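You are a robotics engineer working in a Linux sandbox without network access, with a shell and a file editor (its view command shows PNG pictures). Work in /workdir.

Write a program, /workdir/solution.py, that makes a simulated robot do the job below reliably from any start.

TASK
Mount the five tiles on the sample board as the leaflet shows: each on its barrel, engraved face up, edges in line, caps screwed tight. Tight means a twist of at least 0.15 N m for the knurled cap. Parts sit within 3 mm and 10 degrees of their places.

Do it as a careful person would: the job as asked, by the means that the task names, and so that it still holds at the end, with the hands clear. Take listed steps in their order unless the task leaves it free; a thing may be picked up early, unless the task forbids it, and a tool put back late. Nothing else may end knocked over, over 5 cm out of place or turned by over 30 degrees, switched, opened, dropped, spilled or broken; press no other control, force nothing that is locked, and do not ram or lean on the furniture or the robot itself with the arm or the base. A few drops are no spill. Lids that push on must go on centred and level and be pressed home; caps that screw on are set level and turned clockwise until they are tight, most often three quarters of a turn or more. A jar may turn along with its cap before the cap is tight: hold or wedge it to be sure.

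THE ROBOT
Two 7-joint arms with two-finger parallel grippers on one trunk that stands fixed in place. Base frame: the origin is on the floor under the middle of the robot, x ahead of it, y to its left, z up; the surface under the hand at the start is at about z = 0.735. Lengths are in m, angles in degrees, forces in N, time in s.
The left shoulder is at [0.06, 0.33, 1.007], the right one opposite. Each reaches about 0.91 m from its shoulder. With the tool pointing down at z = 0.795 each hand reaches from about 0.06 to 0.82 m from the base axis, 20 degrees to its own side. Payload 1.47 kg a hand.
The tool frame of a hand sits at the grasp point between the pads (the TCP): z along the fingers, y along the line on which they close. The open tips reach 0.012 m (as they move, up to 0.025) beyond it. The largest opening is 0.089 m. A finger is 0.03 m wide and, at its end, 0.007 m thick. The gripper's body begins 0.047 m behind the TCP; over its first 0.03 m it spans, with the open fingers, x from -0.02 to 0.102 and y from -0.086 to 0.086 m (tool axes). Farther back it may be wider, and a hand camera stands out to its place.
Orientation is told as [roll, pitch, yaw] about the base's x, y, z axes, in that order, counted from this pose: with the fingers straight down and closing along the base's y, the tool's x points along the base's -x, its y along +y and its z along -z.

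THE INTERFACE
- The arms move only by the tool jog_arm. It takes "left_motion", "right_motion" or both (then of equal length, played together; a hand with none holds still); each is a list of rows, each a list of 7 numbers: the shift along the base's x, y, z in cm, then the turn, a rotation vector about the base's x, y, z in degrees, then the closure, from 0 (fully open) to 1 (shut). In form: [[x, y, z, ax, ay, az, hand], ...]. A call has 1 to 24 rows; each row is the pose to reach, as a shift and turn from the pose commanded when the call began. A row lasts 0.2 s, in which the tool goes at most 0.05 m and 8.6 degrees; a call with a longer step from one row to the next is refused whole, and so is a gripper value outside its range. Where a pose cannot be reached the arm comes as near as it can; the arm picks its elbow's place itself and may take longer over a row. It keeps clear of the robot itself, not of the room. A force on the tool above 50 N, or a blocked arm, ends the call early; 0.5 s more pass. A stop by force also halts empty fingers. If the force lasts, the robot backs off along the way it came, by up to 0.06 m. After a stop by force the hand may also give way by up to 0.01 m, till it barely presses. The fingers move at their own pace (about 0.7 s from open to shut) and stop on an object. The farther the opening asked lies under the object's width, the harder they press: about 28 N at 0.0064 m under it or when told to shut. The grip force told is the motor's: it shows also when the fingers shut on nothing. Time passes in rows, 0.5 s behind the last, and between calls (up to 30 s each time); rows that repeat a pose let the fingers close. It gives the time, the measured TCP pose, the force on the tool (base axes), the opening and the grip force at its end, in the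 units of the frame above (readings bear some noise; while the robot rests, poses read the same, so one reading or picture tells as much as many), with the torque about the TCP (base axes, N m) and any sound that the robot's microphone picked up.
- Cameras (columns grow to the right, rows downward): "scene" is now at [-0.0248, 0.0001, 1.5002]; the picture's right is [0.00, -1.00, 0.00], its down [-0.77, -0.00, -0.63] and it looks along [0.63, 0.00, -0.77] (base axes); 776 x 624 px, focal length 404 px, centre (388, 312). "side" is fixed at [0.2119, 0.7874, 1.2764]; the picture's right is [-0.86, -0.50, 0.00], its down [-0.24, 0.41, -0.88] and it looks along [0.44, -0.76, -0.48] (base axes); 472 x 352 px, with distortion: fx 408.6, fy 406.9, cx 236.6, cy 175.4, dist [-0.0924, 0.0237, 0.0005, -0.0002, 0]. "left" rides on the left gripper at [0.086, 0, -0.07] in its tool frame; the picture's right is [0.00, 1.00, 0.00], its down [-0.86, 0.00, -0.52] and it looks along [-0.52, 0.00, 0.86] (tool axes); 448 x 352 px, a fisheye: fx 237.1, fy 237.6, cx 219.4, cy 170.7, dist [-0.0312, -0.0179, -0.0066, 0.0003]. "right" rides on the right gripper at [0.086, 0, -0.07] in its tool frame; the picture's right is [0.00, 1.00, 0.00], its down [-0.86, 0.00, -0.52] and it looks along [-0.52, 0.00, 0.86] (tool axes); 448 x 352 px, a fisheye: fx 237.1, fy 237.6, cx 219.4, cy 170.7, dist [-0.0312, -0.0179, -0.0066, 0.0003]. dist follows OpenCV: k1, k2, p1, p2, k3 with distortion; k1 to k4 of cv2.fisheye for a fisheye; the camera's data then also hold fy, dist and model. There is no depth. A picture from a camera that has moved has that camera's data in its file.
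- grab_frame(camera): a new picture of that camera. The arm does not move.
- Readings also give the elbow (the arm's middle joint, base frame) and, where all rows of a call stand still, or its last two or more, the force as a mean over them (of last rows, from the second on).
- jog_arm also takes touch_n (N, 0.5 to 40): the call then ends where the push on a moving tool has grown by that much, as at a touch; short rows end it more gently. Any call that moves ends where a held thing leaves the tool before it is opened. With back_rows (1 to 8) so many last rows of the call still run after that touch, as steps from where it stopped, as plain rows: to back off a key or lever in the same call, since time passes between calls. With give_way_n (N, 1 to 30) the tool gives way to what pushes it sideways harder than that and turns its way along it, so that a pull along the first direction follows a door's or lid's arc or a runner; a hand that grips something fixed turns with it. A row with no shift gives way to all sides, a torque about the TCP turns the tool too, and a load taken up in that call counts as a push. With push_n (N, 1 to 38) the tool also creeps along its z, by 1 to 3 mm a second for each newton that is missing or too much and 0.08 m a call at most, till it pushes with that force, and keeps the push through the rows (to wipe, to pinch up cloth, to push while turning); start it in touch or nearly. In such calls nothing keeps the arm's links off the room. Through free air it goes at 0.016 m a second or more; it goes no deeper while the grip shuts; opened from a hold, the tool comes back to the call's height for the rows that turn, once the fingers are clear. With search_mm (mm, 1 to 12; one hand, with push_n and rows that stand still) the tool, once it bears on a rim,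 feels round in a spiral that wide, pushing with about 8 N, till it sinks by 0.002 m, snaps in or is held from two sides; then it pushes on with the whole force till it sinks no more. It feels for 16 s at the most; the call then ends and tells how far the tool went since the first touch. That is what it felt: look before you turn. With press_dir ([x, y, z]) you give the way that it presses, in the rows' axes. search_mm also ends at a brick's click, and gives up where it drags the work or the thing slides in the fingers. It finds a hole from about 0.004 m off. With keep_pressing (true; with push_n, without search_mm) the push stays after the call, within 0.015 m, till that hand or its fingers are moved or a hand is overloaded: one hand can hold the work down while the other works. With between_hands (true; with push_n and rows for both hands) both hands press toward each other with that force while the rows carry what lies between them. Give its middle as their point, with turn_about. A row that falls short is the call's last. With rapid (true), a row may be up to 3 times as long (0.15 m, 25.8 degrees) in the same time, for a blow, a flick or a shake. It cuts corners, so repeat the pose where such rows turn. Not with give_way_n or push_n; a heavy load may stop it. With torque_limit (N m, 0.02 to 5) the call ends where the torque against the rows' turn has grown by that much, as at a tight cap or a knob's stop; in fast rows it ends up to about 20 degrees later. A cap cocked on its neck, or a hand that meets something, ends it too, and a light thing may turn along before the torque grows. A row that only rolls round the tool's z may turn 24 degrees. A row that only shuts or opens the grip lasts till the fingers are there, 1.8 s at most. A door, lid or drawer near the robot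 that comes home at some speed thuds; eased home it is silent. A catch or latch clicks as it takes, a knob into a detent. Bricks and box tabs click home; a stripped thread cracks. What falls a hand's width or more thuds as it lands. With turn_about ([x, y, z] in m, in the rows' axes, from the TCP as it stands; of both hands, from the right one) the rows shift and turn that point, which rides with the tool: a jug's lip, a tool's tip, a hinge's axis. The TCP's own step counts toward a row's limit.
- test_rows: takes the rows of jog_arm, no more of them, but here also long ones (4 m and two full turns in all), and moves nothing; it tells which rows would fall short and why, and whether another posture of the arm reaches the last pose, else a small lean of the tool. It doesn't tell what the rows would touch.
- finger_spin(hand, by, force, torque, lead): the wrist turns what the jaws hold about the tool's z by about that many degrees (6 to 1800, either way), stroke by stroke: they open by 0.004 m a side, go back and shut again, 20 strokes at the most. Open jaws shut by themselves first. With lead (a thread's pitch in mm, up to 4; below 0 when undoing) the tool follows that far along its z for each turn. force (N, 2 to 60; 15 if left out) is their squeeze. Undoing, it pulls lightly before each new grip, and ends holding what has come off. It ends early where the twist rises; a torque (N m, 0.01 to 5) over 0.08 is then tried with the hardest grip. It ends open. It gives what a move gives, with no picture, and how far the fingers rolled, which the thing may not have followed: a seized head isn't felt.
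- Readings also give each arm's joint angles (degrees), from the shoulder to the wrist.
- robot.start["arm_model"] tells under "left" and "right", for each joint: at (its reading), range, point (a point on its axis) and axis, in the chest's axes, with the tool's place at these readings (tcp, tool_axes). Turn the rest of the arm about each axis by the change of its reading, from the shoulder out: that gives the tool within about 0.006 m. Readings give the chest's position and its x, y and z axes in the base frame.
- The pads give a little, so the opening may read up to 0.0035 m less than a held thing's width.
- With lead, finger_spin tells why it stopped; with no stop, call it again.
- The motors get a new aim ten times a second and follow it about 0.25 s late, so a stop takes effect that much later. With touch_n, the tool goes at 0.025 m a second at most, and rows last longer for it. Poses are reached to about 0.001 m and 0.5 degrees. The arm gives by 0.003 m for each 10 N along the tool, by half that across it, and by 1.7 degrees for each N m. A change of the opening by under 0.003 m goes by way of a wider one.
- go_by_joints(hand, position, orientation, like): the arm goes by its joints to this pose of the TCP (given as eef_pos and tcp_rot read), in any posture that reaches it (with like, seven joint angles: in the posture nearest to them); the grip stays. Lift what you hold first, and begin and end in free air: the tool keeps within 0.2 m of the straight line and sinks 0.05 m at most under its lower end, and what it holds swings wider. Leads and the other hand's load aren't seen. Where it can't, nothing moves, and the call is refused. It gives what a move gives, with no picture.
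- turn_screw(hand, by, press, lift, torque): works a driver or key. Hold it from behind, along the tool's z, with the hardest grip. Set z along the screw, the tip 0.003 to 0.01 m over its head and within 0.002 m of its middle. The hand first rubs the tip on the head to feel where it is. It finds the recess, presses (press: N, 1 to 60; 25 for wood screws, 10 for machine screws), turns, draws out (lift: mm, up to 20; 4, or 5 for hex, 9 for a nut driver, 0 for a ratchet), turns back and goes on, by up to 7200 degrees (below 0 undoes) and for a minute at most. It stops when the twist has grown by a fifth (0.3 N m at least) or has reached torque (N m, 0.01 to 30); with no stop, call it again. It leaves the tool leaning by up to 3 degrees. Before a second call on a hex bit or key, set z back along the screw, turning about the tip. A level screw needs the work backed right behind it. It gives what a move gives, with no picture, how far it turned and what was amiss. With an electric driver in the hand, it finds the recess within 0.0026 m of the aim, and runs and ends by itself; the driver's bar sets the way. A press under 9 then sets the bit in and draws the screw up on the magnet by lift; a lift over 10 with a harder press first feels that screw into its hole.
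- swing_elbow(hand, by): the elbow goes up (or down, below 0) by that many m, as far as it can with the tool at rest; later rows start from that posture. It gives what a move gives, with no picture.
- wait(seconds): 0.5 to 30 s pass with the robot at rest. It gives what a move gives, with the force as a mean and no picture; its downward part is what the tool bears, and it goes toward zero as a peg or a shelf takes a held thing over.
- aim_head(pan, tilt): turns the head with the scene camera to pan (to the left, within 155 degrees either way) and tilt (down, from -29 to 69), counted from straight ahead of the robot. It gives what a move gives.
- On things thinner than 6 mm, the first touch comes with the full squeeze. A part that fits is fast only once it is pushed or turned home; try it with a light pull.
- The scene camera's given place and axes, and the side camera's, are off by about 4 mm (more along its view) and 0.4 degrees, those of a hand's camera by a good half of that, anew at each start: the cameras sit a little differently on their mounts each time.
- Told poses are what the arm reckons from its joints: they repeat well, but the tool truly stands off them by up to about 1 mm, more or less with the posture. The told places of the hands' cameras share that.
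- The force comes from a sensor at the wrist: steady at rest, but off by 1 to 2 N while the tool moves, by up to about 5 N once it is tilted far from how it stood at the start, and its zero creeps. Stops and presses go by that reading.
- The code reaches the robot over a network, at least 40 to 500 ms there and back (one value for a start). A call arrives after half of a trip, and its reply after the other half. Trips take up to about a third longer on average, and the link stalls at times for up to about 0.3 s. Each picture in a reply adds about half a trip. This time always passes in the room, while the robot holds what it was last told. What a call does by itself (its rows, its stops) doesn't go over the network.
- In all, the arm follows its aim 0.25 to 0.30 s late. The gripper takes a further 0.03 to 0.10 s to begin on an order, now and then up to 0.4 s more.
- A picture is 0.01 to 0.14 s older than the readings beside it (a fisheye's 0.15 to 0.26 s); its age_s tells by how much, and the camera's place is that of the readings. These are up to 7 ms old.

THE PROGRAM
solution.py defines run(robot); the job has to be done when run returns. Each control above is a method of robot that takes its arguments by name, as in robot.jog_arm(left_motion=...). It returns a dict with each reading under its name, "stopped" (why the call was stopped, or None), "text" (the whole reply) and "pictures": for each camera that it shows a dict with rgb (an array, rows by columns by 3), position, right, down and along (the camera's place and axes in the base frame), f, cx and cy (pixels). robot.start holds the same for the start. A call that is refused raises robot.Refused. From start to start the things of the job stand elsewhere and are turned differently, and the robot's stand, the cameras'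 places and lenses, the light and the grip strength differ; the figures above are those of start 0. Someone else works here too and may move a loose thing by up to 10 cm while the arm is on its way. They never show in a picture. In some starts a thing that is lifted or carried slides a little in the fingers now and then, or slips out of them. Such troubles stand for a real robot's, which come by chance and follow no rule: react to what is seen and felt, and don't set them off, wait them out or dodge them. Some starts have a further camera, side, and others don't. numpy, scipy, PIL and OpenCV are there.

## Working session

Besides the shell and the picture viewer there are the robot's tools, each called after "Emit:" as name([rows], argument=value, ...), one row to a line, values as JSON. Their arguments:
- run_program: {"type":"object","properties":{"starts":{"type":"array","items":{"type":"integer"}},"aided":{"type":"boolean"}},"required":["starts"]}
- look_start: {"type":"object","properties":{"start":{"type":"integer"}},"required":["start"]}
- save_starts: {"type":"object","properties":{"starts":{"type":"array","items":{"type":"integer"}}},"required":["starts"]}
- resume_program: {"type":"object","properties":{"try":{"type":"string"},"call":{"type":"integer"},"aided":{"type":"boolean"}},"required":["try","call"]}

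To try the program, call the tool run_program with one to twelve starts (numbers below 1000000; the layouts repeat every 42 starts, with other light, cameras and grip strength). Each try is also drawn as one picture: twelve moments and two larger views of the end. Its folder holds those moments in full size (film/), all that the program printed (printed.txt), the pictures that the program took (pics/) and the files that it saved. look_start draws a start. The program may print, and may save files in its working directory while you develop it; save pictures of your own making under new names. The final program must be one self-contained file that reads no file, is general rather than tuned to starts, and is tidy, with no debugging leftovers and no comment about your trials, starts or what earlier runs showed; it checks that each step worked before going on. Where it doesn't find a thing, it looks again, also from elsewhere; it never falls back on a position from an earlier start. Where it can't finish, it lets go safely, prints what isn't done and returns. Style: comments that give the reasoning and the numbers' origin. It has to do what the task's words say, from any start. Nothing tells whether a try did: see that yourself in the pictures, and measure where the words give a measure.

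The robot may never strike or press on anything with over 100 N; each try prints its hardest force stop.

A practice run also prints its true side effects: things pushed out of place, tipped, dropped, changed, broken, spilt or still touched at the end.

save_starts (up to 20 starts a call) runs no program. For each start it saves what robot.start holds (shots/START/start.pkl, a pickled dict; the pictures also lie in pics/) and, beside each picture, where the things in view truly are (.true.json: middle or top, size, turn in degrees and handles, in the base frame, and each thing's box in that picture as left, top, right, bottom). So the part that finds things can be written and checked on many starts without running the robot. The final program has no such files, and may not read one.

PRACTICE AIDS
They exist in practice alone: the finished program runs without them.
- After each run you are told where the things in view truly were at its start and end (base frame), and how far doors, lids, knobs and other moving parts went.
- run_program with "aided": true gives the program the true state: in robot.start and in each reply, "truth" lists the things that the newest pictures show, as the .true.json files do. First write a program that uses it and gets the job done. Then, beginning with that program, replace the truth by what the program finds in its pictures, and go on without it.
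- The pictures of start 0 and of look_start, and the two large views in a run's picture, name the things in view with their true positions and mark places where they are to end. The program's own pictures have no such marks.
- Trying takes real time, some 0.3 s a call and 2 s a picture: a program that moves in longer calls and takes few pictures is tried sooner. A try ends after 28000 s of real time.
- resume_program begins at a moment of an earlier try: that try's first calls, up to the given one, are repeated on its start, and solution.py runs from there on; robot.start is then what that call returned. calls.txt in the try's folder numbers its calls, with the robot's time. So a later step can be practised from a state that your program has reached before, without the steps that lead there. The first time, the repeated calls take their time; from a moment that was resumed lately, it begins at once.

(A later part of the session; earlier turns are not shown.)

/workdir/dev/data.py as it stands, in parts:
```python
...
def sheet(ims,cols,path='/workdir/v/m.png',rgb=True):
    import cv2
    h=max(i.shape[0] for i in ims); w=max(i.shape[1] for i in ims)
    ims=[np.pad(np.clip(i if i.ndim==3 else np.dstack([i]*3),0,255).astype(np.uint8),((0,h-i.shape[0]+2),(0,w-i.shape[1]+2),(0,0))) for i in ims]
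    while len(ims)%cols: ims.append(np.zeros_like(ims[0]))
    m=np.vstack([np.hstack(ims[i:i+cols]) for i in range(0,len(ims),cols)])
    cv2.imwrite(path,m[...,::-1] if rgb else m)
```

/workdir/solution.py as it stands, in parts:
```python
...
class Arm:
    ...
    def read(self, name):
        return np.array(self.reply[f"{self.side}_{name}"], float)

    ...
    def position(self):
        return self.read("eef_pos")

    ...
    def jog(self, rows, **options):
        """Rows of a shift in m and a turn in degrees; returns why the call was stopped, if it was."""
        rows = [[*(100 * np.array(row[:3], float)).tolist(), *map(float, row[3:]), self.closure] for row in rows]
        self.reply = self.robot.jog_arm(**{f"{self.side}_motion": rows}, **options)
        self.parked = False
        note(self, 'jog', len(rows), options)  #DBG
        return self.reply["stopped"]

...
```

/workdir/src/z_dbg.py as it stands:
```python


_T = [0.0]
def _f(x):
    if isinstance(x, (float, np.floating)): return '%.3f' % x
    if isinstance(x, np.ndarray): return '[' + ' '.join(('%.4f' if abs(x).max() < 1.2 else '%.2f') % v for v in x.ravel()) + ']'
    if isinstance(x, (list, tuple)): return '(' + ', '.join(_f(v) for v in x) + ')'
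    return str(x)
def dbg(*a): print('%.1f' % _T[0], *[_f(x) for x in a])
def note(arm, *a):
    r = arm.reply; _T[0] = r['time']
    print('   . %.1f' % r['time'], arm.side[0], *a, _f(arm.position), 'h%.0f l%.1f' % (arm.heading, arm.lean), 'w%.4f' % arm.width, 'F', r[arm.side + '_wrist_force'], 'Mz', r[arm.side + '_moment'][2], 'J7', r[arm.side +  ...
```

Emit:
run_program(starts=[0,1])

```text
start 0: the program crashed; ended at 792 s after 619 calls; force stops 0; side effects: none; picture: runs/013_start0/film.png
truly, at the start (base frame, m): grey sample board middle [0.66, 0.08, 0.763], turned -90.0 degrees; short barrel middle [0.481, 0.322, 0.742], turned 103.0 degrees; white tile middle [0.698, 0.388, 0.739], turned 55.0 degrees; tall barrel middle [0.549, -0.056, 0.749], turned 36.0 degrees; red tile middle [0.79, 0.264, 0.739], turned 65.0 degrees; short barrel middle [0.867, -0.179, 0.742], turned -146.0 degrees; beige tile middle [0.619, -0.414, 0.739], turned 4.0 degrees; tall barrel middle [0.513, -0.215, 0.749], turned 22.0 degrees; teal tile middle [0.514, 0.188, 0.739], turned 82.0 degrees; short barrel middle [0.792, -0.2, 0.742], turned 135.0 degrees; black tile middle [0.712, -0.15, 0.739], turned -143.0 degrees; knurled cap middle [0.579, 0.295, 0.742], turned -139.0 degrees; knurled cap middle [0.543, 0.352, 0.742], turned -57.0 degrees; knurled cap middle [0.472, -0.29, 0.742], turned 14.0 degrees; knurled cap middle [0.511, 0.007, 0.742], turned 154.0 degrees; knurled cap middle [0.68, -0.348, 0.742], turned 178.0 degrees
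truly, at the end (base frame, m): grey sample board middle [0.603, 0.087, 0.763], turned -107.0 degrees; short barrel middle [0.631, 0.208, 0.756], turned 87.0 degrees; white tile middle [0.631, 0.208, 0.767], turned 13.0 degrees; tall barrel middle [0.648, 0.139, 0.763], turned 58.0 degrees; red tile middle [0.647, 0.139, 0.781], turned 13.0 degrees; short barrel middle [0.559, -0.029, 0.756], turned -174.0 degrees; beige tile middle [0.595, 0.09, 0.767], turned 13.0 degrees; tall barrel middle [0.611, 0.02, 0.763], turned 57.0 degrees; teal tile middle [0.611, 0.019, 0.781], turned 75.0 degrees; short barrel middle [0.595, 0.089, 0.756], turned 177.0 degrees; black tile middle [0.559, -0.03, 0.767], turned -156.0 degrees; knurled cap middle [0.631, 0.208, 0.778], turned 149.0 degrees; knurled cap middle [0.559, -0.029, 0.779], turned 48.0 degrees; knurled cap middle [0.472, -0.29, 0.742], turned 14.0 degrees; knurled cap middle [0.595, 0.089, 0.778], turned 151.0 degrees; knurled cap middle [0.68, -0.348, 0.742], turned 178.0 degrees
 787.2 l jog 1 {} [0.6457 -0.0433 0.7981] h-121 l0.0 w0.0215 F [-0.6, -1.2, -2.8] Mz 0.01 J7 -80.4 
787.2 turn black 966 twist 0.011 z 0.140 [-0.60 -1.20 -2.80]
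   . 788.0 l jog 1 {} [0.6456 -0.0433 0.7981] h-128 l0.0 w0.0213 F [-1.0, -0.9, -2.9] Mz -0.03 J7 -87.2 
788.0 turn black 974 twist -0.029 z 0.140 [-1.00 -0.90 -2.90]
   . 788.8 l jog 1 {} [0.6456 -0.0433 0.7981] h-135 l0.0 w0.0213 F [-0.5, -0.9, -2.9] Mz 0.01 J7 -93.6 
788.8 turn black 980 twist 0.011 z 0.140 [-0.50 -0.90 -2.90]
   . 789.6 l jog 1 {} [0.6456 -0.0434 0.7980] h-142 l0.0 w0.0213 F [-0.2, -1.5, -3.5] Mz -0.02 J7 -100.1 
789.6 turn black 987 twist -0.019 z 0.040 [-0.20 -1.50 -3.50]
setback: the cap does not get tight
   . 790.5 l jog 1 {} [0.6453 -0.0430 0.8341] h-142 l0.1 w0.0215 F [-0.4, 0.8, -9.0] Mz 0.0 J7 -100.7 
Traceback (most recent call last):
  File "solution.py", line 948, in run
    job.mount(*step)
    ~~~~~~~~~^^^^^^^
  File "solution.py", line 924, in mount
    self.screw(arm, stud, lean)
    ~~~~~~~~~~^^^^^^^^^^^^^^^^^
  File "solution.py", line 916, in screw
    raise Setback("the cap does not get tight")
<run_path>.Setback: the cap does not get tight

During handling of the above exception, another exception occurred:

Traceback (most recent call last):
  File "solution.py", line 951, in run
    job.recover()
    ~~~~~~~~~~~^^
  File "solution.py", line 938, in recover
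    raise RuntimeError("holding")
RuntimeError: holding
   . 792.3 l jog 3 {} [0.5788 -0.0021 0.9388] h-142 l-0.1 w0.0000 F [0.2, -1.1, -0.3] Mz -0.01 J7 -99.8 stopped in row 3 (left hand): the held thing left the tool; the commanded pose is now the measured one
Traceback (most recent call last):
  File "solution.py", line 959, in run
    arm.park()
    ~~~~~~~~^^
  File "solution.py", line 514, in park
    self.go(np.r_[self.position[:2] - 0.08 * direction(self.bearing(self.position)), max(self.position[2], 0.93)])
    ~~~~~~~^^^^^^^^^^^^^^^^^^^^^^^^^^^^^^^^^^^^^^^^^^^^^^^^^^^^^^^^^^^^^^^^^^^^^^^^^^^^^^^^^^^^^^^^^^^^^^^^^^^^^^^
  File "solution.py", line 489, in go
    raise Setback(f"the {self.side} arm was stopped: {self.reply['stopped']}")
<run_path>.Setback: the left arm was stopped: stopped in row 3 (left hand): the held thing left the tool; the commanded pose is now the measured one

start 1: the program ran to its end; ended at 623 s after 324 calls; force stops 0; side effects: none; picture: runs/013_start1/film.png
truly, at the start (base frame, m): grey sample board middle [0.682, 0.174, 0.763], turned -80.0 degrees; short barrel middle [0.719, 0.616, 0.742], turned -121.0 degrees; white tile middle [0.851, 0.547, 0.739], turned 140.0 degrees; tall barrel middle [0.479, 0.441, 0.749], turned 80.0 degrees; red tile middle [0.546, 0.585, 0.739], turned 94.0 degrees; short barrel middle [0.511, 0.091, 0.742], turned 77.0 degrees; beige tile middle [0.643, -0.078, 0.739], turned 116.0 degrees; tall barrel middle [0.584, -0.227, 0.749], turned -166.0 degrees; teal tile middle [0.728, 0.42, 0.739], turned -55.0 degrees; short barrel middle [0.724, -0.086, 0.742], turned 85.0 degrees; black tile middle [0.777, -0.287, 0.739], turned 74.0 degrees; knurled cap middle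 [0.648, 0.483, 0.742], turned -104.0 degrees; knurled cap middle [0.538, 0.277, 0.742], turned 172.0 degrees; knurled cap middle [0.479, 0.291, 0.742], turned 10.0 degrees; knurled cap middle [0.491, -0.191, 0.742], turned 125.0 degrees; knurled cap middle [0.669, -0.232, 0.742], turned 143.0 degrees
truly, at the end (base frame, m): grey sample board middle [0.682, 0.174, 0.763], turned -80.0 degrees; short barrel middle [0.673, 0.173, 0.756], turned -134.0 degrees; white tile middle [0.651, 0.295, 0.767], turned 100.0 degrees; tall barrel middle [0.698, 0.24, 0.763], turned 77.0 degrees; red tile middle [0.657, 0.232, 0.753], turned 95.0 degrees; short barrel middle [0.651, 0.294, 0.756], turned 115.0 degrees; beige tile middle [0.673, 0.172, 0.767], turned 160.0 degrees; tall barrel middle [0.72, 0.118, 0.763], turned -105.0 degrees; teal tile middle [0.728, 0.42, 0.739], turned -55.0 degrees; short barrel middle [0.696, 0.05, 0.756], turned 144.0 degrees; black tile middle [0.696, 0.05, 0.767], turned 100.0 degrees; knurled cap middle [0.648, 0.483, 0.742], turned -104.0 degrees; knurled cap middle [0.538, 0.277, 0.742], turned 172.0 degrees; knurled cap middle [0.479, 0.291, 0.742], turned 10.0 degrees; knurled cap middle [0.491, -0.191, 0.742], turned 125.0 degrees; knurled cap middle [0.669, -0.232, 0.742], turned 143.0 degrees
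```

```bash
cd /workdir; grep -v '^   \.' runs/013_start0/printed.txt | grep -v ' look \| turn ' | cut -c1-170 | head -150
```

```text
0.0 STEP (short barrel, white) 0
22.2 calib right [0.66 0.08 269.99] [0.89 1.69 -1.93 -2.96 1.89 0.99] 376 1.000
37.9 calib left [0.66 0.08 270.05] [-1.68 3.33 -2.91 -3.43 -1.64 -0.75] 483 1.000
37.9 stock [0.66 0.08 270.05] [0.88 0.14 -8.50] ((white, [0.7000 0.3900]), (beige, [0.6220 -0.4140]), (black, [0.7160 -0.1500]), (red, [0.7920 0.2660]), (teal, [0.5180 0.
44.0 pick left short barrel gap 0.035 swing 0.000 lean 0
49.1 held short barrel offset [-0.73 0.00 27.40] shift [-0.5769 -0.1119] score 0.416 agree 1.000 28 grown -0.047 w 0.023
52.7 held short barrel offset [-0.73 0.00 27.40] shift [-0.1151 0.1687] score 0.327 agree 0.778 27 grown 0.224 w 0.023
52.7 track [-0.0170 -0.1555 0.0318] raised -0.012 123 1.000 [0.1701 0.2013]
55.9 hover error [0.3658 -0.2895 -0.6033]
57.8 INSERT short barrel white 0 sink 1.201 err [0.0658 -0.5895] [-0.2000 -0.5000 0.1000]
62.9 SEARCH sink 28.801 err [-0.3342 -0.7895] nce the first touch: [-0.0007, -0.0002, -0.0276]
chest position: [-0.0, 0.0, 1.007]
chest axes: [[1.0, 0.0, 0.0], [0.0, 1.0, 0.0], [0.0, 0.0, 1.0]]
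head pan, tilt: [0.1, 50.7]
stopped in row 3 (left hand): it sank and bears again, or is held from two sides; the commanded pose is now the measured one
62.9 SEAT short barrel white 0.199
67.8 track [-0.3997 -0.5174 -0.0820] raised -0.098 126 1.000 [0.1627 0.2003]
67.8 STEP (short barrel, beige) 0
84.2 pick right short barrel gap 0.031 swing 0.000 lean 9
91.0 held short barrel offset [-4.65 -0.00 28.73] shift [-0.8426 -0.0961] score 0.403 agree 0.800 30 grown 0.138 w 0.024
109.0 pick left short barrel gap 0.022 swing 0.000 lean 0
114.5 held short barrel offset [-0.53 -0.00 26.60] shift [0.0705 0.3535] score 0.402 agree 0.923 26 grown 0.113 w 0.023
117.7 held short barrel offset [-0.53 -0.00 26.60] shift [-0.1886 0.0655] score 0.343 agree 0.759 29 grown -0.130 w 0.023
117.7 track [0.5834 1.0019 0.0368] raised 0.023 173 1.000 [0.1114 0.2095]
120.1 hover error [0.1986 -0.5805 0.2017]
122.0 INSERT short barrel beige 0 sink 1.200 err [-0.0014 -0.5805] [-0.3000 -0.2000 0.5000]
127.3 SEARCH sink 28.797 err [-1.0014 -1.0805] nce the first touch: [-0.0009, -0.0004, -0.0279]
chest position: [-0.0, 0.0, 1.007]
chest axes: [[1.0, 0.0, 0.0], [0.0, 1.0, 0.0], [0.0, 0.0, 1.0]]
head pan, tilt: [0.1, 50.7]
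stopped in row 3 (left hand): it sank and bears again, or is held from two sides; the commanded pose is now the measured one
127.3 SEAT short barrel beige 0.203
130.5 track [-0.6351 -1.0109 0.0002] raised 0.190 171 1.000 [0.1134 0.2103]
130.5 STEP (short barrel, black) 0
138.0 pick right short barrel gap 0.046 swing 0.000 lean 27
143.2 held short barrel offset [-10.20 0.00 29.70] shift [-1.0917 -0.3387] score 0.463 agree 0.867 30 grown 0.089 w 0.024
152.9 pick right short barrel gap 0.035 swing 0.000 lean 0
158.0 held short barrel offset [0.04 -0.00 27.30] shift [-0.5240 -0.2941] score 0.429 agree 0.963 27 grown 0.101 w 0.024
161.5 held short barrel offset [0.04 -0.00 27.30] shift [0.6413 -0.6731] score 0.320 agree 0.852 27 grown -0.009 w 0.024
161.5 track [-0.5446 -0.6354 0.0026] raised -0.284 125 1.000 [0.1678 0.1988]
163.7 hover error [-0.7459 -0.0334 0.1008]
165.7 INSERT short barrel black 0 sink 1.899 err [0.0541 0.4666] [-0.4000 0.0000 -0.2000]
169.3 held short barrel offset [0.04 -0.00 27.30] shift [-1.33 -0.42] score 0.323 agree 0.852 27 grown -0.096 w 0.024
169.3 track [-0.8952 0.3170 0.0112] raised 0.305 129 1.000 [0.1584 0.2000]
171.7 hover error [0.3250 0.0513 0.3008]
173.7 INSERT short barrel black 1 sink 5.699 err [-0.2750 0.1513] [0.1000 0.1000 0.0000]
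176.0 SEAT short barrel black 0.001
179.3 track [-0.3689 -0.0280 0.0780] raised -0.140 128 1.000 [0.1583 0.2003]
179.3 STEP (tall barrel, red) 0
187.0 pick left tall barrel gap 0.011 swing 0.000 lean 0
193.7 held tall barrel offset [0.34 -0.00 28.20] shift [-0.2861 -0.1444] score 0.335 agree 0.920 25 grown 0.255 w 0.023
198.2 held tall barrel offset [0.34 -0.00 28.20] shift [-0.5306 -0.1657] score 0.324 agree 1.000 26 grown -0.031 w 0.023
198.2 track [2.62 0.38 -0.09] raised 0.630 181 1.000 [0.1392 0.2041]
201.6 hover error [0.9463 0.2214 0.1995]
203.6 INSERT tall barrel red 0 sink 6.500 err [-0.4537 -0.0786] [-0.4000 -0.4000 0.1000]
206.5 SEAT tall barrel red 0.300
209.9 track [-0.3425 -0.0720 0.0342] raised 0.193 187 0.989 [0.1396 0.2011]
209.9 STEP (tall barrel, teal) 0
213.0 pick left tall barrel gap 0.029 swing 0.000 lean 0
218.2 held tall barrel offset [0.29 -0.00 27.00] shift [-1.41 -0.13] score 0.391 agree 0.875 24 grown 0.028 w 0.023
222.6 held tall barrel offset [0.29 -0.00 27.00] shift [-1.1230 0.0099] score 0.277 agree 1.000 24 grown -0.041 w 0.023
222.6 track [-0.0228 -0.0672 -0.0689] raised 0.171 189 0.989 [0.1420 0.2044]
225.1 hover error [0.4943 -0.1233 -0.0005]
227.1 INSERT tall barrel teal 0 sink 6.099 err [-0.6057 -0.1233] [0.0000 -0.5000 0.1000]
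230.1 SEAT tall barrel teal -0.199
233.3 track [0.4239 -0.0186 0.0076] raised 0.511 198 0.990 [0.1354 0.2038]
233.3 STEP (white, white) 0
236.1 pick left white gap 0.062 swing -10.389 lean 0
242.5 held white offset [-0.23 0.00 24.30] shift [-0.0814 -0.1160] score 0.456 agree 0.944 54 grown 0.208 w 0.054
245.5 held white offset [-0.23 0.00 24.30] shift [3.99 -0.06] score 0.272 agree 0.944 54 grown -0.420 w 0.054
245.5 track [-0.5527 -0.0711 -0.0108] raised 0.284 92 1.000 [0.2395 0.2399]
247.8 hover error [-0.0282 0.2378 1.1000]
250.1 INSERT white white 0 sink 6.000 err [-0.1282 -0.2622] [0.0000 -0.6000 0.2000]
251.6 SEAT white white 0.099
255.0 track [0.3044 0.5992 0.0161] raised 0.058 97 1.000 [0.2322 0.2322]
255.0 STEP (beige, beige) 0
262.7 pick right beige gap 0.038 swing 13.162 lean 0
269.1 held beige offset [0.10 -0.00 23.50] shift [0.0970 -0.6132] score 0.583 agree 1.000 54 grown 0.011 w 0.054
287.9 pick left beige gap 0.034 swing 4.315 lean 0
293.6 held beige offset [0.12 0.00 23.80] shift [-0.3990 0.0775] score 0.589 agree 1.000 54 grown -0.039 w 0.054
297.2 held beige offset [0.12 0.00 23.80] shift [-0.4550 0.2727] score 0.498 agree 0.981 54 grown -0.183 w 0.054
297.2 track [-0.2141 0.5581 0.0293] raised -0.030 107 1.000 [0.1174 0.3514]
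301.2 hover error [0.3637 -0.2863 0.2003]
303.2 INSERT beige beige 0 sink 5.800 err [-0.6363 -0.2863] [-0.20 -1.20 0.50]
304.6 SEAT beige beige -0.100
307.9 track [-0.39 -1.72 -0.09] raised 0.180 126 0.992 [0.1135 0.3703]
307.9 STEP (black, black) 0
316.2 pick right black gap 0.015 swing 21.580 lean 0
323.3 held black offset [-1.09 0.00 23.71] shift [-1.25 -0.12] score 0.540 agree 0.963 54 grown -0.072 w 0.054
326.2 held black offset [-1.09 0.00 23.71] shift [-1.1255 -0.3237] score 0.506 agree 0.963 54 grown -0.245 w 0.054
326.2 track [-1.0100 0.3869 0.1930] raised 0.026 92 1.000 [0.2453 0.2323]
330.2 hover error [-0.5205 -0.6308 -0.8102]
332.2 INSERT black black 0 sink 6.116 err [-0.0205 -0.0308] [0.3000 0.0000 -0.5000]
333.8 SEAT black black -0.210
337.1 track [0.0729 0.0761 -0.0043] raised 0.208 96 1.000 [0.2366 0.2272]
337.1 STEP (red, red) 0
344.3 pick left red gap 0.036 swing 10.213 lean 6
350.0 held red offset [-3.52 0.00 24.67] shift [-0.5540 -0.0350] score 0.552 agree 0.981 54 grown 0.005 w 0.054
359.2 pick left red gap 0.030 swing 0.033 lean 0
366.3 held red offset [0.74 -0.00 22.60] shift [-0.1848 0.1094] score 0.505 agree 1.000 54 grown -0.019 w 0.054
369.3 held red offset [0.74 -0.00 22.60] shift [1.22 -1.77] score 0.373 agree 0.476 42 grown -0.163 w 0.054
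369.3 track [1.32 -0.37 -0.21] raised 0.212 103 1.000 [0.1698 0.4178]
372.4 hover error [-0.4658 -0.1016 -0.2962]
374.3 INSERT red red 0 sink 1.595 err [-0.5658 0.0984] [-0.1000 0.0000 0.6000]
377.8 SEARCH sink 14.995 err [-1.37 0.40] since the first touch: [-0.001, 0.0003, -0.0132]
chest position: [-0.0, 0.0, 1.007]
chest axes: [[1.0, 0.0, 0.0], [0.0, 1.0, 0.0], [0.0, 0.0, 1.0]]
head pan, tilt: [0.1, 50.7]
stopped in row 3 (left hand): it sank and bears again, or is held from two sides; the commanded pose is now the measured one
377.8 SEAT red red 0.005
382.4 track [-0.3586 0.9174 0.0465] raised -0.020 135 1.000 [0.1673 0.3501]
382.4 STEP (teal, teal) 0
384.1 pick left teal gap 0.033 swing -20.820 lean 0
390.0 held teal offset [-0.04 0.00 23.90] shift [-0.6193 0.0172] score 0.534 agree 1.000 54 grown 0.045 w 0.054
393.5 held teal offset [-0.04 0.00 23.90] shift [-0.1835 0.3131] score 0.350 agree 0.951 41 grown 0.148 w 0.054
393.5 track [0.3650 0.2881 0.0330] raised 0.391 125 0.992 [0.1629 0.2461]
396.8 hover error [-0.2986 0.2447 -0.3998]
398.5 INSERT teal teal 0 sink 1.599 err [-0.2986 0.2447] [-0.4000 -0.4000 0.3000]
402.1 SEARCH sink 14.800 err [-0.5986 0.4447] ince the first touch: [-0.0005, 0.0002, -0.0134]
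chest position: [-0.0, 0.0, 1.007]
chest axes: [[1.0, 0.0, 0.0], [0.0, 1.0, 0.0], [0.0, 0.0, 1.0]]
head pan, tilt: [0.1, 50.7]
stopped in row 3 (left hand): it sank and bears again, or is held from two sides; the commanded pose is now the measured one
402.1 SEAT teal teal 0.200
406.7 track [0.0422 -0.1706 -0.0265] raised 0.189 159 1.000 [0.1420 0.2343]
406.7 STEP (cap, white) 0
409.0 pick left cap gap 0.015 swing 0.000 lean 0
414.2 held cap offset [-0.40 0.00 27.30] shift [-0.2719 -0.4895] score 0.290 agree 0.815 27 grown -0.020 w 0.021
416.8 held cap offset [-0.40 0.00 27.30] shift [0.6290 -0.4991] score 0.207 agree 0.556 27 grown 0.144 w 0.021
416.8 track [-0.2471 -0.8046 -0.0280] raised 0.092 119 1.000 [0.1896 0.2089]
419.7 hover error [0.0772 0.8552 0.9991]
421.8 INSERT cap white 0 sink 3.300 err [-0.6228 -0.2448] [0.2000 -0.6000 0.3000]
534.2 track [-1.49 -0.01 0.55] raised 0.067 50 1.000 [0.53 4.00]
534.2 STEP (cap, beige) 0
538.8 pick left cap gap 0.020 swing 0.000 lean 0
543.8 held cap offset [0.56 0.00 26.30] shift [-0.08 -1.65] score 0.311 agree 0.655 29 grown -0.051 w 0.021
546.9 held cap offset [0.56 0.00 26.30] shift [-0.42 1.23] score 0.232 agree 0.621 29 grown -0.213 w 0.021
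546.9 track [-0.2780 0.8322 0.0620] raised -0.053 134 1.000 [0.1297 0.3001]
549.3 hover error [-0.2150 0.4380 -0.4022]
551.4 INSERT cap beige 0 sink 3.303 err [-0.3150 -0.1620] [0.0000 -0.6000 1.1000]
651.7 track [-0.59 1.34 -0.06] raised -0.161 103 1.000 [0.1156 1.1861]
651.7 STEP (cap, black) 0
654.8 pick left cap gap 0.060 swing 0.000 lean 0
659.6 held cap offset [0.50 -0.00 26.79] shift [-0.4302 -0.3045] score 0.344 agree 0.889 27 grown -0.025 w 0.022
663.6 held cap offset [0.50 -0.00 26.79] shift [-1.86 1.85] score 0.326 agree 0.625 32 grown -0.121 w 0.022
663.6 track [-0.95 -1.83 -0.17] raised 0.117 129 1.000 [0.1555 0.2092]
666.2 hover error [-0.0923 -0.2111 -0.2947]
668.3 INSERT cap black 0 sink 1.494 err [0.5077 0.1889] [0.6000 -0.7000 0.7000]
673.5 SEARCH sink 4.191 err [-2.39 0.99] : [-0.0028, 0.0009, -0.0025]
chest position: [-0.0001, 0.0001, 1.007]
```

```bash
cd /workdir; awk '$1>=417 && $1<=535 || ($1=="." && $2>=417 && $2<=535)' runs/013_start0/printed.txt | grep -v '^[a-z]' | cut -c1-175 | head -75
```

```text
   . 418.7 l jog 2 {} [0.6516 0.2050 0.8207] h0 l0.4 w0.0213 F [0.0, -0.6, 0.1] Mz -0.01 J7 23.6 
   . 419.7 l jog 2 {} [0.6515 0.2054 0.8103] h-0 l-0.1 w0.0213 F [0.1, -0.7, 0.3] Mz 0.0 J7 23.6 
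419.7 hover error [0.0772 0.8552 0.9991]
   . 421.8 l jog 8 {'touch_n': 3} [0.6508 0.2043 0.8020] h-0 l-0.1 w0.0213 F [0.2, -0.6, 0.3] Mz 0.0 J7 23.5 stopped in row 7 (left hand): the force on the tool changed by as 
421.8 INSERT cap white 0 sink 3.300 err [-0.6228 -0.2448] [0.2000 -0.6000 0.3000]
   . 423.8 l jog 7 {'torque_limit': 0.09} [0.6499 0.2040 0.8018] h-155 l-0.1 w0.0213 F [-2.2, -2.5, 0.2] Mz 0.02 J7 -118.2 
423.8 turn white 155 twist 0.021 z 3.840 [-2.20 -2.50 0.20]
   . 424.8 l jog 1 {} [0.6511 0.2051 0.8016] h-155 l-0.1 w0.0325 F [-0.1, -0.5, 0.1] Mz 0.0 J7 -118.4 
   . 427.8 l jog 12 {} [0.6510 0.2043 0.8023] h130 l-0.2 w0.0325 F [0.2, -0.6, 0.2] Mz -0.01 J7 141.6 
   . 428.6 l jog 1 {} [0.6499 0.2047 0.8000] h130 l0.1 w0.0325 F [0.0, -0.4, 0.3] Mz -0.01 J7 142.1 
   . 429.9 l jog 1 {} [0.6503 0.2041 0.8002] h130 l0.1 w0.0220 F [0.4, -0.2, 0.3] Mz 0.01 J7 142.2 
   . 432.9 l jog 12 {'torque_limit': 0.09} [0.6502 0.2039 0.7996] h-156 l-0.1 w0.0220 F [-0.2, -0.6, 0.3] Mz -0.03 J7 -118.5 
432.9 turn white 440 twist -0.020 z 1.640 [-0.2000 -0.6000 0.3000]
   . 433.9 l jog 1 {} [0.6502 0.2039 0.7997] h-156 l-0.1 w0.0320 F [-0.1, -0.3, 0.4] Mz -0.01 J7 -118.4 
   . 437.1 l jog 12 {} [0.6504 0.2038 0.8001] h130 l0.1 w0.0320 F [0.1, -0.4, 0.3] Mz 0.0 J7 141.2 
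   . 437.9 l jog 1 {} [0.6503 0.2050 0.7999] h129 l0.1 w0.0320 F [0.0, -0.2, 0.3] Mz 0.0 J7 141.0 
   . 439.1 l jog 1 {} [0.6499 0.2046 0.8000] h129 l0.2 w0.0213 F [-1.7, -1.2, 0.8] Mz 0.01 J7 141.0 
   . 442.1 l jog 12 {'torque_limit': 0.09} [0.6489 0.2040 0.7993] h-156 l0.1 w0.0213 F [-2.3, -2.5, 0.3] Mz 0.01 J7 -118.1 
442.1 turn white 726 twist 0.013 z 1.340 [-2.30 -2.50 0.30]
   . 443.3 l jog 1 {} [0.6501 0.2050 0.7993] h-155 l0.1 w0.0325 F [0.0, -0.3, 0.2] Mz 0.0 J7 -117.9 
   . 446.3 l jog 12 {} [0.6499 0.2050 0.7986] h130 l-0.2 w0.0325 F [-0.2, -0.4, 0.1] Mz -0.01 J7 141.6 
   . 447.1 l jog 1 {} [0.6501 0.2038 0.8000] h129 l-0.2 w0.0325 F [-0.1, -0.3, 0.5] Mz 0.0 J7 141.5 
   . 448.4 l jog 1 {} [0.6502 0.2036 0.8003] h129 l0.1 w0.0220 F [-0.6, -0.9, 0.9] Mz -0.02 J7 141.3 
   . 451.4 l jog 12 {'torque_limit': 0.09} [0.6501 0.2044 0.7995] h-155 l0.0 w0.0220 F [-0.9, 1.2, 0.2] Mz 0.01 J7 -118.2 
451.4 turn white 1010 twist 0.010 z 1.540 [-0.90 1.20 0.20]
   . 452.9 l jog 1 {} [0.6500 0.2041 0.7996] h-155 l0.0 w0.0320 F [0.0, -0.1, 0.4] Mz 0.0 J7 -118.2 
   . 456.1 l jog 12 {} [0.6503 0.2038 0.7985] h130 l0.1 w0.0320 F [-0.1, -0.4, 0.3] Mz 0.0 J7 141.9 
   . 456.9 l jog 1 {} [0.6502 0.2036 0.7998] h130 l0.1 w0.0320 F [-0.1, -0.3, 0.2] Mz 0.0 J7 141.8 
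   . 457.9 l jog 1 {} [0.6501 0.2035 0.7998] h130 l0.1 w0.0213 F [-0.7, -0.6, 0.3] Mz 0.01 J7 141.8 
   . 460.9 l jog 12 {'torque_limit': 0.09} [0.6503 0.2045 0.7992] h-155 l-0.2 w0.0213 F [-0.6, -0.9, 0.3] Mz -0.03 J7 -117.9 
460.9 turn white 1296 twist -0.030 z 1.240 [-0.6000 -0.9000 0.3000]
   . 462.0 l jog 1 {} [0.6503 0.2045 0.7993] h-155 l-0.2 w0.0325 F [-0.3, -0.2, 0.3] Mz 0.0 J7 -117.9 
   . 465.0 l jog 12 {} [0.6507 0.2040 0.7988] h130 l0.0 w0.0325 F [-0.3, -0.4, 0.2] Mz 0.0 J7 141.9 
   . 465.8 l jog 1 {} [0.6497 0.2047 0.7986] h129 l0.0 w0.0325 F [-0.1, -0.3, 0.3] Mz -0.01 J7 141.6 
   . 466.8 l jog 1 {} [0.6495 0.2046 0.7987] h129 l0.0 w0.0220 F [-0.9, -0.6, 0.6] Mz 0.0 J7 141.6 
   . 469.1 l jog 12 {'torque_limit': 0.09} [0.6497 0.2042 0.7984] h-33 l0.2 w0.0213 F [-0.3, 0.1, 0.1] Mz -0.09 J7 -5.9 stopped in row 9 (left hand): the torque grew by the am
469.1 turn white 1458 twist -0.080 z 0.440 [-0.3000 0.1000 0.1000]
   . 469.9 l jog 6 {'torque_limit': 0.09} [0.6497 0.2042 0.7984] h-35 l0.1 w0.0213 F [-0.3, 0.0, 0.5] Mz -0.06 J7 -8.0 stopped in row 2 (left hand): the torque grew by the amo
469.9 turn white 1460 twist -0.050 z 0.440 [-0.3000 0.0000 0.5000]
   . 470.8 l jog 6 {'torque_limit': 0.09} [0.6496 0.2043 0.7982] h-38 l0.1 w0.0213 F [0.0, -0.3, 0.4] Mz -0.09 J7 -11.2 stopped in row 2 (left hand): the torque grew by the am
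470.8 turn white 1463 twist -0.080 z 0.240 [0.0000 -0.3000 0.4000]
   . 471.7 l jog 5 {'torque_limit': 0.09} [0.6497 0.2042 0.7981] h-42 l0.1 w0.0215 F [0.2, -0.8, 0.4] Mz -0.18 J7 -14.8 stopped in row 2 (left hand): the torque grew by the am
471.7 turn white 1466 twist -0.169 z 0.140 [0.2000 -0.8000 0.4000]
   . 472.6 l jog 5 {'torque_limit': 0.09} [0.6499 0.2036 0.7979] h-46 l0.2 w0.0215 F [0.9, -1.2, 0.4] Mz -0.16 J7 -18.8 stopped in row 2 (left hand): the torque grew by the am
472.6 turn white 1470 twist -0.149 z -0.060 [0.90 -1.20 0.40]
   . 473.5 l jog 5 {'torque_limit': 0.09} [0.6501 0.2034 0.7977] h-50 l0.2 w0.0213 F [1.6, -1.4, 0.2] Mz -0.09 J7 -23.0 stopped in row 2 (left hand): the torque grew by the am
473.5 turn white 1475 twist -0.078 z -0.260 [1.60 -1.40 0.20]
   . 474.4 l jog 5 {'torque_limit': 0.09} [0.6502 0.2031 0.7976] h-53 l0.2 w0.0213 F [1.7, -1.6, 0.6] Mz -0.01 J7 -26.1 stopped in row 2 (left hand): the torque grew by the am
474.4 turn white 1478 twist 0.002 z -0.360 [1.70 -1.60 0.60]
   . 475.3 l jog 5 {'torque_limit': 0.09} [0.6501 0.2032 0.7974] h-55 l0.2 w0.0215 F [0.0, 0.0, 0.4] Mz 0.02 J7 -28.1 stopped in row 2 (left hand): the torque grew by the amou
475.3 turn white 1480 twist 0.030 z -0.560 [0.0000 0.0000 0.4000]
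   . 476.1 l jog 5 {'torque_limit': 0.09} [0.6501 0.2033 0.7974] h-55 l0.2 w0.0215 F [-0.3, -0.2, 0.3] Mz 0.02 J7 -28.3 stopped in row 2 (left hand): the torque grew by the am
476.1 turn white 1480 twist 0.030 z -0.560 [-0.3000 -0.2000 0.3000]
   . 476.9 l jog 5 {'torque_limit': 0.09} [0.6500 0.2033 0.7973] h-55 l0.2 w0.0215 F [-0.2, 0.0, 0.1] Mz 0.02 J7 -28.8 stopped in row 2 (left hand): the torque grew by the amo
476.9 turn white 1480 twist 0.030 z -0.660 [-0.2000 0.0000 0.1000]
   . 477.7 l jog 5 {'torque_limit': 0.09} [0.6499 0.2034 0.7973] h-55 l0.2 w0.0215 F [-0.2, 0.1, 0.2] Mz 0.01 J7 -28.9 stopped in row 2 (left hand): the torque grew by the amo
477.7 turn white 1480 twist 0.020 z -0.660 [-0.2000 0.1000 0.2000]
   . 478.5 l jog 5 {'torque_limit': 0.09} [0.6499 0.2034 0.7972] h-55 l0.1 w0.0215 F [-0.8, 0.3, 0.6] Mz 0.0 J7 -29.2 stopped in row 2 (left hand): the torque grew by the amou
478.5 turn white 1480 twist 0.009 z -0.760 [-0.8000 0.3000 0.6000]
   . 479.3 l jog 5 {'torque_limit': 0.09} [0.6501 0.2031 0.7972] h-56 l0.2 w0.0215 F [0.9, -1.3, 0.2] Mz 0.03 J7 -29.6 stopped in row 2 (left hand): the torque grew by the amo
479.3 turn white 1480 twist 0.041 z -0.760 [0.90 -1.30 0.20]
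   . 480.2 l jog 5 {'torque_limit': 0.09} [0.6501 0.2031 0.7971] h-57 l0.1 w0.0215 F [0.2, 0.0, 0.3] Mz -0.03 J7 -31.4 stopped in row 2 (left hand): the torque grew by the amo
480.2 turn white 1482 twist -0.020 z -0.860 [0.2000 0.0000 0.3000]
   . 481.0 l jog 5 {'torque_limit': 0.09} [0.6500 0.2032 0.7970] h-58 l0.1 w0.0215 F [0.2, 0.0, 0.3] Mz 0.0 J7 -32.0 stopped in row 2 (left hand): the torque grew by the amoun
481.0 turn white 1483 twist 0.010 z -0.960 [0.2000 0.0000 0.3000]
   . 481.8 l jog 5 {'torque_limit': 0.09} [0.6502 0.2030 0.7969] h-58 l0.1 w0.0215 F [0.8, -0.9, 0.3] Mz -0.03 J7 -32.1 stopped in row 2 (left hand): the torque grew by the am
481.8 turn white 1483 twist -0.019 z -1.060 [0.8000 -0.9000 0.3000]
   . 482.7 l jog 5 {'torque_limit': 0.09} [0.6501 0.2030 0.7968] h-60 l0.1 w0.0220 F [0.4, -0.3, 0.4] Mz -0.04 J7 -34.6 stopped in row 2 (left hand): the torque grew by the am
482.7 turn white 1485 twist -0.029 z -1.160 [0.4000 -0.3000 0.4000]
   . 483.5 l jog 4 {'torque_limit': 0.09} [0.6503 0.2030 0.7970] h-61 l0.1 w0.0215 F [0.8, -1.1, 0.3] Mz -0.09 J7 -35.2 stopped in row 2 (left hand): the torque grew by the am
483.5 turn white 1486 twist -0.079 z -0.960 [0.8000 -1.1000 0.3000]
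   . 484.4 l jog 4 {'torque_limit': 0.09} [0.6499 0.2035 0.7968] h-67 l0.0 w0.0213 F [0.4, 0.5, 0.4] Mz -0.1 J7 -41.5 stopped in row 2 (left hand): the torque grew by the amou
484.4 turn white 1492 twist -0.090 z -1.160 [0.4000 0.5000 0.4000]
   . 485.3 l jog 4 {'torque_limit': 0.09} [0.6499 0.2030 0.7966] h-71 l-0.0 w0.0213 F [0.2, -0.2, 0.4] Mz -0.14 J7 -45.3 stopped in row 2 (left hand): the torque grew by the a
485.3 turn white 1496 twist -0.130 z -1.360 [0.2000 -0.2000 0.4000]
```

```bash
cd /workdir; grep -v '^   \.' runs/013_start1/printed.txt | grep -v ' look \| turn \|^chest\|^head\|^stopped\| track\| hover\|SEAT' | cut -c1-150 | awk 'NR>3' | tail -52
```

```text
293.2 pick left tall barrel gap 0.035 swing 0.000 lean 0
300.0 held tall barrel offset [0.36 0.00 27.40] shift [-0.5677 -0.3238] score 0.387 agree 0.923 26 grown 0.226 w 0.024
305.1 held tall barrel offset [0.36 0.00 27.40] shift [-0.5473 -0.4020] score 0.288 agree 1.000 26 grown -0.121 w 0.024
311.2 INSERT tall barrel teal 0 sink 5.900 err [-0.3053 0.1852] [0.0000 0.1000 0.0000]
319.0 STEP (white, white) 0
setback: no white is to be seen
319.0 STEP (white, white) 1
337.5 calib left [0.68 0.17 280.22] [1.74 2.07 -0.03 -1.28 -0.28 -0.51] 469 1.000
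337.5 stock [0.68 0.17 280.22] [0.87 0.18 -9.17] ((black, [0.7780 -0.2860]), (beige, [0.6460 -0.0780]), (red, [0.5460 0.5860]), (white, [0.8560 0.5500
343.1 pick left white gap 0.044 swing 4.270 lean 30
350.5 held white offset [-9.58 -0.00 26.19] shift [0.0327 0.1771] score 0.569 agree 1.000 56 grown 0.043 w 0.054
363.6 pick left white gap 0.039 swing 0.158 lean 0
371.1 held white offset [-0.18 0.00 24.00] shift [0.1262 -0.5796] score 0.393 agree 1.000 54 grown -0.548 w 0.054
375.8 held white offset [-0.18 0.00 24.00] shift [-2.28 -1.54] score 0.305 agree 0.778 54 grown 0.112 w 0.054
381.9 INSERT white white 0 sink 5.699 err [0.6202 -0.2946] [-0.2000 0.0000 -0.1000]
388.2 STEP (beige, beige) 0
397.2 pick right beige gap 0.024 swing -26.955 lean 0
404.8 held beige offset [-0.16 0.00 24.10] shift [-0.0472 0.2494] score 0.547 agree 1.000 54 grown -0.336 w 0.054
425.7 pick left beige gap 0.017 swing 7.265 lean 0
433.0 held beige offset [-0.38 0.00 24.40] shift [-0.8212 -0.2288] score 0.585 agree 1.000 54 grown 0.104 w 0.054
437.9 held beige offset [-0.38 0.00 24.40] shift [-0.5626 0.0548] score 0.488 agree 1.000 54 grown 0.078 w 0.054
443.9 INSERT beige beige 0 sink 2.401 err [-0.4554 0.2237] [-0.4000 -0.3000 0.1000]
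447.9 held beige offset [-0.38 0.00 24.40] shift [-1.0628 0.0254] score 0.476 agree 1.000 54 grown 0.172 w 0.054
454.1 INSERT beige beige 1 sink 5.599 err [-0.0799 -0.2649] [-0.3000 0.3000 0.1000]
460.8 STEP (black, black) 0
469.8 pick right black gap 0.062 swing 10.869 lean 3
479.1 held black offset [-1.59 -0.00 24.85] shift [1.60 0.81] score 0.501 agree 0.691 55 grown -0.088 w 0.054
501.6 pick left black gap 0.038 swing 1.568 lean 0
510.6 held black offset [0.43 -0.00 24.60] shift [-1.94 0.10] score 0.467 agree 0.963 54 grown 0.013 w 0.054
514.8 held black offset [0.43 -0.00 24.60] shift [-1.67 -0.08] score 0.473 agree 0.796 54 grown -0.046 w 0.054
520.9 INSERT black black 0 sink 1.993 err [-0.6753 0.0707] [-0.5000 0.5000 0.5000]
525.2 held black offset [0.43 -0.00 24.60] shift [-1.61 0.19] score 0.480 agree 0.815 54 grown -0.049 w 0.054
531.3 INSERT black black 1 sink 1.492 err [0.0274 0.1256] [-0.7000 0.5000 0.5000]
535.2 SEARCH sink 15.299 err [-0.8726 0.7256]  first touch: [-0.0008, 0.0005, -0.0136]
540.5 STEP (red, red) 0
545.5 pick left red gap 0.057 swing 6.489 lean 0
553.9 held red offset [0.10 0.00 24.10] shift [-0.2801 -0.2343] score 0.538 agree 0.981 54 grown -0.118 w 0.054
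setback: the left arm was stopped: stopped in row 9 (left hand): the held thing left the tool; the commanded pose is now the measured one
559.1 STEP (red, red) 1
576.8 calib left [0.68 0.17 280.18] [1.24 2.19 0.12 -0.74 0.77 0.30] 411 1.000
576.8 stock [0.68 0.17 280.18] [0.88 0.25 -10.34] ((teal, [0.7280 0.4200]), (None, [0.6649 -0.2300]), (None, [0.4857 -0.1887]), (None, [0.6452 0.4806]
setback: no red is to be seen
576.8 STEP (red, red) 2
596.4 calib left [0.68 0.17 280.21] [1.55 2.26 -0.01 -0.60 -0.11 -0.25] 413 1.000
596.4 stock [0.68 0.17 280.21] [0.88 0.23 -9.65] ((teal, [0.7280 0.4200]), (None, [0.4601 0.7621]), (None, [0.6649 -0.2300]), (None, [0.6452 0.4806]),
setback: no red is to be seen
596.4 STEP (red, red) 3
615.8 calib left [0.68 0.17 280.19] [1.30 2.10 0.13 -0.85 0.47 0.13] 411 0.998
615.8 stock [0.68 0.17 280.19] [0.87 0.18 -9.08] ((teal, [0.7280 0.4200]), (None, [0.4621 0.7661]), (None, [0.6452 0.4806]), (None, [0.6649 -0.2300]),
setback: no red is to be seen
done 8 of 15
                                                                                                                                                      
```

```bash
cd /workdir; cat src/[a-d]_*.py src/z_dbg.py > solution.py; cat >> solution.py <<'E'
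def note(*a): pass
def run(robot):
    a=Arm(robot,'left'); cmd=a.position.copy()
    np.set_printoptions(precision=1,suppress=True)
    def mv(d,n=1,hold=0,tag='',**k):
        d=np.array(d,float); rows=[[*(d*(i+1)/n),0,0,0] for i in range(n)]+[[*d,0,0,0]]*hold
        a.jog(rows,**k); cmd[:]+=d; print(tag,(a.position-cmd)*1e3,a.read('tcp_rot'),end=' | ')
    for P in ([0.6,0.2,0.92],[0.45,0.35,0.92]):
        mv(P-cmd,8,0,'far')
        mv([0,0,0],1,3,'hold'); print()
        mv([0,0,-0.02],1,0,'d20')
        for i in range(5): mv([0,0,-0.003],2,0,'d3')
        print()
        for i in range(4): mv([0,0,-0.003],2,0,'t3',touch_n=5)
        print()
        for i in range(4): mv([0.0005,0,0],1,0,'x.5')
        for i in range(4): mv([0,0.0005,0],1,0,'y.5')
        print()
        for i in range(3): mv([0,0,0.02],1,0,'u20'); mv([0,0,-0.02],1,0,'d20')
        print()
        for i in range(3): mv([0,0,0.02],1,0,'u20'); mv([0,0,-0.02],8,2,'slow')
        print()
E
```

```text
(no output)
```

Emit:
run_program(starts=[0], aided=true)

```text
start 0: the program ran to its end; ended at 71 s after 64 calls; force stops 0; side effects: none; picture: runs/014_start0/film.png
truly, at the start (base frame, m): grey sample board middle [0.66, 0.08, 0.763], turned -90.0 degrees; short barrel middle [0.481, 0.322, 0.742], turned 103.0 degrees; white tile middle [0.698, 0.388, 0.739], turned 55.0 degrees; tall barrel middle [0.549, -0.056, 0.749], turned 36.0 degrees; red tile middle [0.79, 0.264, 0.739], turned 65.0 degrees; short barrel middle [0.867, -0.179, 0.742], turned -146.0 degrees; beige tile middle [0.619, -0.414, 0.739], turned 4.0 degrees; tall barrel middle [0.513, -0.215, 0.749], turned 22.0 degrees; teal tile middle [0.514, 0.188, 0.739], turned 82.0 degrees; short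 barrel middle [0.792, -0.2, 0.742], turned 135.0 degrees; black tile middle [0.712, -0.15, 0.739], turned -143.0 degrees; knurled cap middle [0.579, 0.295, 0.742], turned -139.0 degrees; knurled cap middle [0.543, 0.352, 0.742], turned -57.0 degrees; knurled cap middle [0.472, -0.29, 0.742], turned 14.0 degrees; knurled cap middle [0.511, 0.007, 0.742], turned 154.0 degrees; knurled cap middle [0.68, -0.348, 0.742], turned 178.0 degrees
truly, at the end (base frame, m): grey sample board middle [0.66, 0.08, 0.763], turned -90.0 degrees; short barrel middle [0.481, 0.322, 0.742], turned 103.0 degrees; white tile middle [0.698, 0.388, 0.739], turned 55.0 degrees; tall barrel middle [0.549, -0.056, 0.749], turned 36.0 degrees; red tile middle [0.79, 0.264, 0.739], turned 65.0 degrees; short barrel middle [0.867, -0.179, 0.742], turned -146.0 degrees; beige tile middle [0.619, -0.414, 0.739], turned 4.0 degrees; tall barrel middle [0.513, -0.215, 0.749], turned 22.0 degrees; teal tile middle [0.514, 0.188, 0.739], turned 82.0 degrees; short barrel middle [0.792, -0.2, 0.742], turned 135.0 degrees; black tile middle [0.712, -0.15, 0.739], turned -143.0 degrees; knurled cap middle [0.579, 0.295, 0.742], turned -139.0 degrees; knurled cap middle [0.543, 0.352, 0.742], turned -57.0 degrees; knurled cap middle [0.472, -0.29, 0.742], turned 14.0 degrees; knurled cap middle [0.511, 0.007, 0.742], turned 154.0 degrees; knurled cap middle [0.68, -0.348, 0.742], turned 178.0 degrees
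far [ 0.4 -0.3  0.6] [0.  0.1 0. ] | hold [ 0.  -0.1  0.2] [0. 0. 0.] | 
d20 [ 0.2 -0.4  0.4] [0. 0. 0.] | d3 [ 0.2 -0.1  0.1] [0. 0. 0.] | d3 [ 0.4 -0.3  0.2] [0. 0. 0.] | d3 [0.8 0.  0.1] [0. 0. 0.] | d3 [0.7 0.  0. ] [0. 0. 0.] | d3 [-0.3 -0.1  0. ] [0. 0. 0.] | 
t3 [-0.1 -0.3  0. ] [0. 0. 0.] | t3 [ 0.1 -0.2 -0.5] [0. 0. 0.] | t3 [ 0.1 -0.4 -0.1] [0. 0. 0.] | t3 [ 0.2 -0.3 -0.2] [0. 0. 0.] | 
x.5 [-0.2 -0.3 -0.1] [0. 0. 0.] | x.5 [ 0.4 -0.2 -0.3] [0. 0. 0.] | x.5 [-0.2 -0.3 -0.3] [0. 0. 0.] | x.5 [ 0.4 -0.3 -0.2] [0. 0. 0.] | y.5 [ 0.3 -0.8 -0.2] [0. 0. 0.] | y.5 [ 0.2 -0.1 -0.2] [0. 0. 0.] | y.5 [ 0.2 -0.7 -0.1] [0. 0. 0.] | y.5 [ 0.1 -0.3 -0.3] [0. 0. 0.] | 
u20 [ 0.  -0.2 -0.4] [0. 0. 0.] | d20 [ 0.  -0.1  0.1] [0. 0. 0.] | u20 [-0.1  0.2 -0.3] [0. 0. 0.] | d20 [0.4 0.1 0.3] [0. 0. 0.] | u20 [ 0.1  0.3 -0.6] [0. 0. 0.] | d20 [ 0.4 -0.4  0.5] [0. 0. 0.] | 
u20 [-0.5  0.  -0.1] [ 0.  -0.1  0. ] | slow [ 0.  -0.2 -0.2] [0. 0. 0.] | u20 [ 0.  -0.6 -0.4] [ 0.  -0.1  0. ] | slow [ 0.1 -0.4 -0.2] [0. 0. 0.] | u20 [-0.2 -0.1 -0.3] [ 0.  -0.1  0.1] | slow [0.3 0.2 0.5] [ 0.  -0.1  0. ] | 
far [-0.2 -0.1 -0.1] [ 0.  -0.1  0. ] | hold [ 0.1 -0.3  0. ] [0. 0. 0.] | 
d20 [-0.2  0.   0.4] [0.  0.1 0. ] | d3 [-0.2  0.   0.1] [0. 0. 0.] | d3 [-0.2  0.  -0.2] [0. 0. 0.] | d3 [0.1 0.  0.6] [0. 0. 0.] | d3 [0.2 0.  0.3] [0. 0. 0.] | d3 [ 0.3 -0.2  0.3] [0. 0. 0.] | 
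t3 [ 0.3 -0.2  0.2] [0. 0. 0.] | t3 [ 0.1 -0.3  0.2] [0. 0. 0.] | t3 [ 0.2 -0.1 -0.2] [0. 0. 0.] | t3 [ 0.3 -0.2  0.6] [0. 0. 0.] | 
x.5 [-0.2  0.   0. ] [0. 0. 0.] | x.5 [ 0.1  0.2 -0.3] [0. 0. 0.] | x.5 [-0.5  0.1 -0.3] [0. 0. 0.] | x.5 [ 0.2  0.1 -0.2] [0. 0. 0.] | y.5 [ 0.1 -0.5 -0.2] [0. 0. 0.] | y.5 [ 0.1  0.1 -0.3] [0. 0. 0.] | y.5 [ 0.2 -0.7 -0.2] [0. 0. 0.] | y.5 [ 0.2  0.  -0.3] [0. 0. 0.] | 
u20 [ 0.  -0.3  1. ] [ 0.  -0.2  0. ] | d20 [ 0.2 -0.3  0.2] [0. 0. 0.] | u20 [-0.3 -0.3  0.1] [ 0.  -0.1  0. ] | d20 [ 0.5 -0.1  0.4] [0. 0. 0.] | u20 [ 0.2 -0.1  0.2] [ 0.  -0.1  0. ] | d20 [-0.3 -0.4 -0.5] [0.  0.1 0. ] | 
u20 [-0.1  0.  -0.3] [ 0.  -0.1  0. ] | slow [ 0.5 -0.2  0.1] [0. 0. 0.] | u20 [-0.1  0.   0.5] [ 0.  -0.2  0. ] | slow [-0.4  0.1  0. ] [0. 0. 0.] | u20 [-0.1 -0.4  0. ] [ 0.  -0.1  0. ] | slow [ 0.2 -0.2  0.4] [0. 0. 0.] |
```

```bash
cd /workdir; awk '$1+0>=240 && $1+0<=252' runs/013_start0/printed.txt | head -0; grep -n 'grab_frame' runs/013_start0/calls.txt | awk '{print}' | sed -n 28,36p; sed -n 1,3p runs/013_start0/calls.txt; grep -n 'grab_frame' runs/013_start1/calls.txt | tail -16 | head -8
```

```text
108:108 169.4 s grab_frame
116:116 179.3 s grab_frame
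120:120 187.1 s grab_frame
124:124 193.7 s grab_frame
127:127 198.3 s grab_frame
135:135 210.1 s grab_frame
137:137 213.1 s grab_frame
141:141 218.3 s grab_frame
144:144 222.6 s grab_frame
1 1.0 s jog_arm
2 5.3 s go_by_joints
3 6.4 s jog_arm
286:286 540.9 s grab_frame
288:288 546.0 s grab_frame
292:292 554.5 s grab_frame
297:297 563.8 s grab_frame
299:299 569.0 s grab_frame
301:301 573.1 s grab_frame
303:303 577.3 s grab_frame
306:306 583.3 s grab_frame
```

```bash
cd /workdir; ls runs/013_start0/pics/1[5-7]*png; cat > dev/crop.py <<'E'
import sys,cv2,numpy as np
sys.path.insert(0,'/workdir/dev'); from data import sheet
cols=int(sys.argv[1]); ims=[]
for f in sys.argv[2:]:
    im=cv2.resize(cv2.imread(f)[140:290,140:300],None,fx=2.8,fy=2.8,interpolation=cv2.INTER_CUBIC); im=(255*(im/255.)**0.75).astype(np.uint8)
    cv2.putText(im,f.split('/')[-1][:-4],(5,18),0,0.55,(0,255,255),2); ims.append(im)
sheet(ims,cols,rgb=False)
E
awk '$2>=242 && $2<=246.5 || $2>=366 && $2<=370 || $2>=414&&$2<=417 || $2>=659.5&&$2<=664' runs/013_start0/calls.txt | grep grab
```

```text
runs/013_start0/pics/151_left.png
runs/013_start0/pics/154_left.png
runs/013_start0/pics/163_left.png
runs/013_start0/pics/165_left.png
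runs/013_start0/pics/170_left.png
runs/013_start0/pics/173_left.png
158 242.6 s grab_frame
161 245.6 s grab_frame
241 366.4 s grab_frame
244 369.3 s grab_frame
275 414.3 s grab_frame
278 416.8 s grab_frame
481 659.7 s grab_frame
484 663.6 s grab_frame
```

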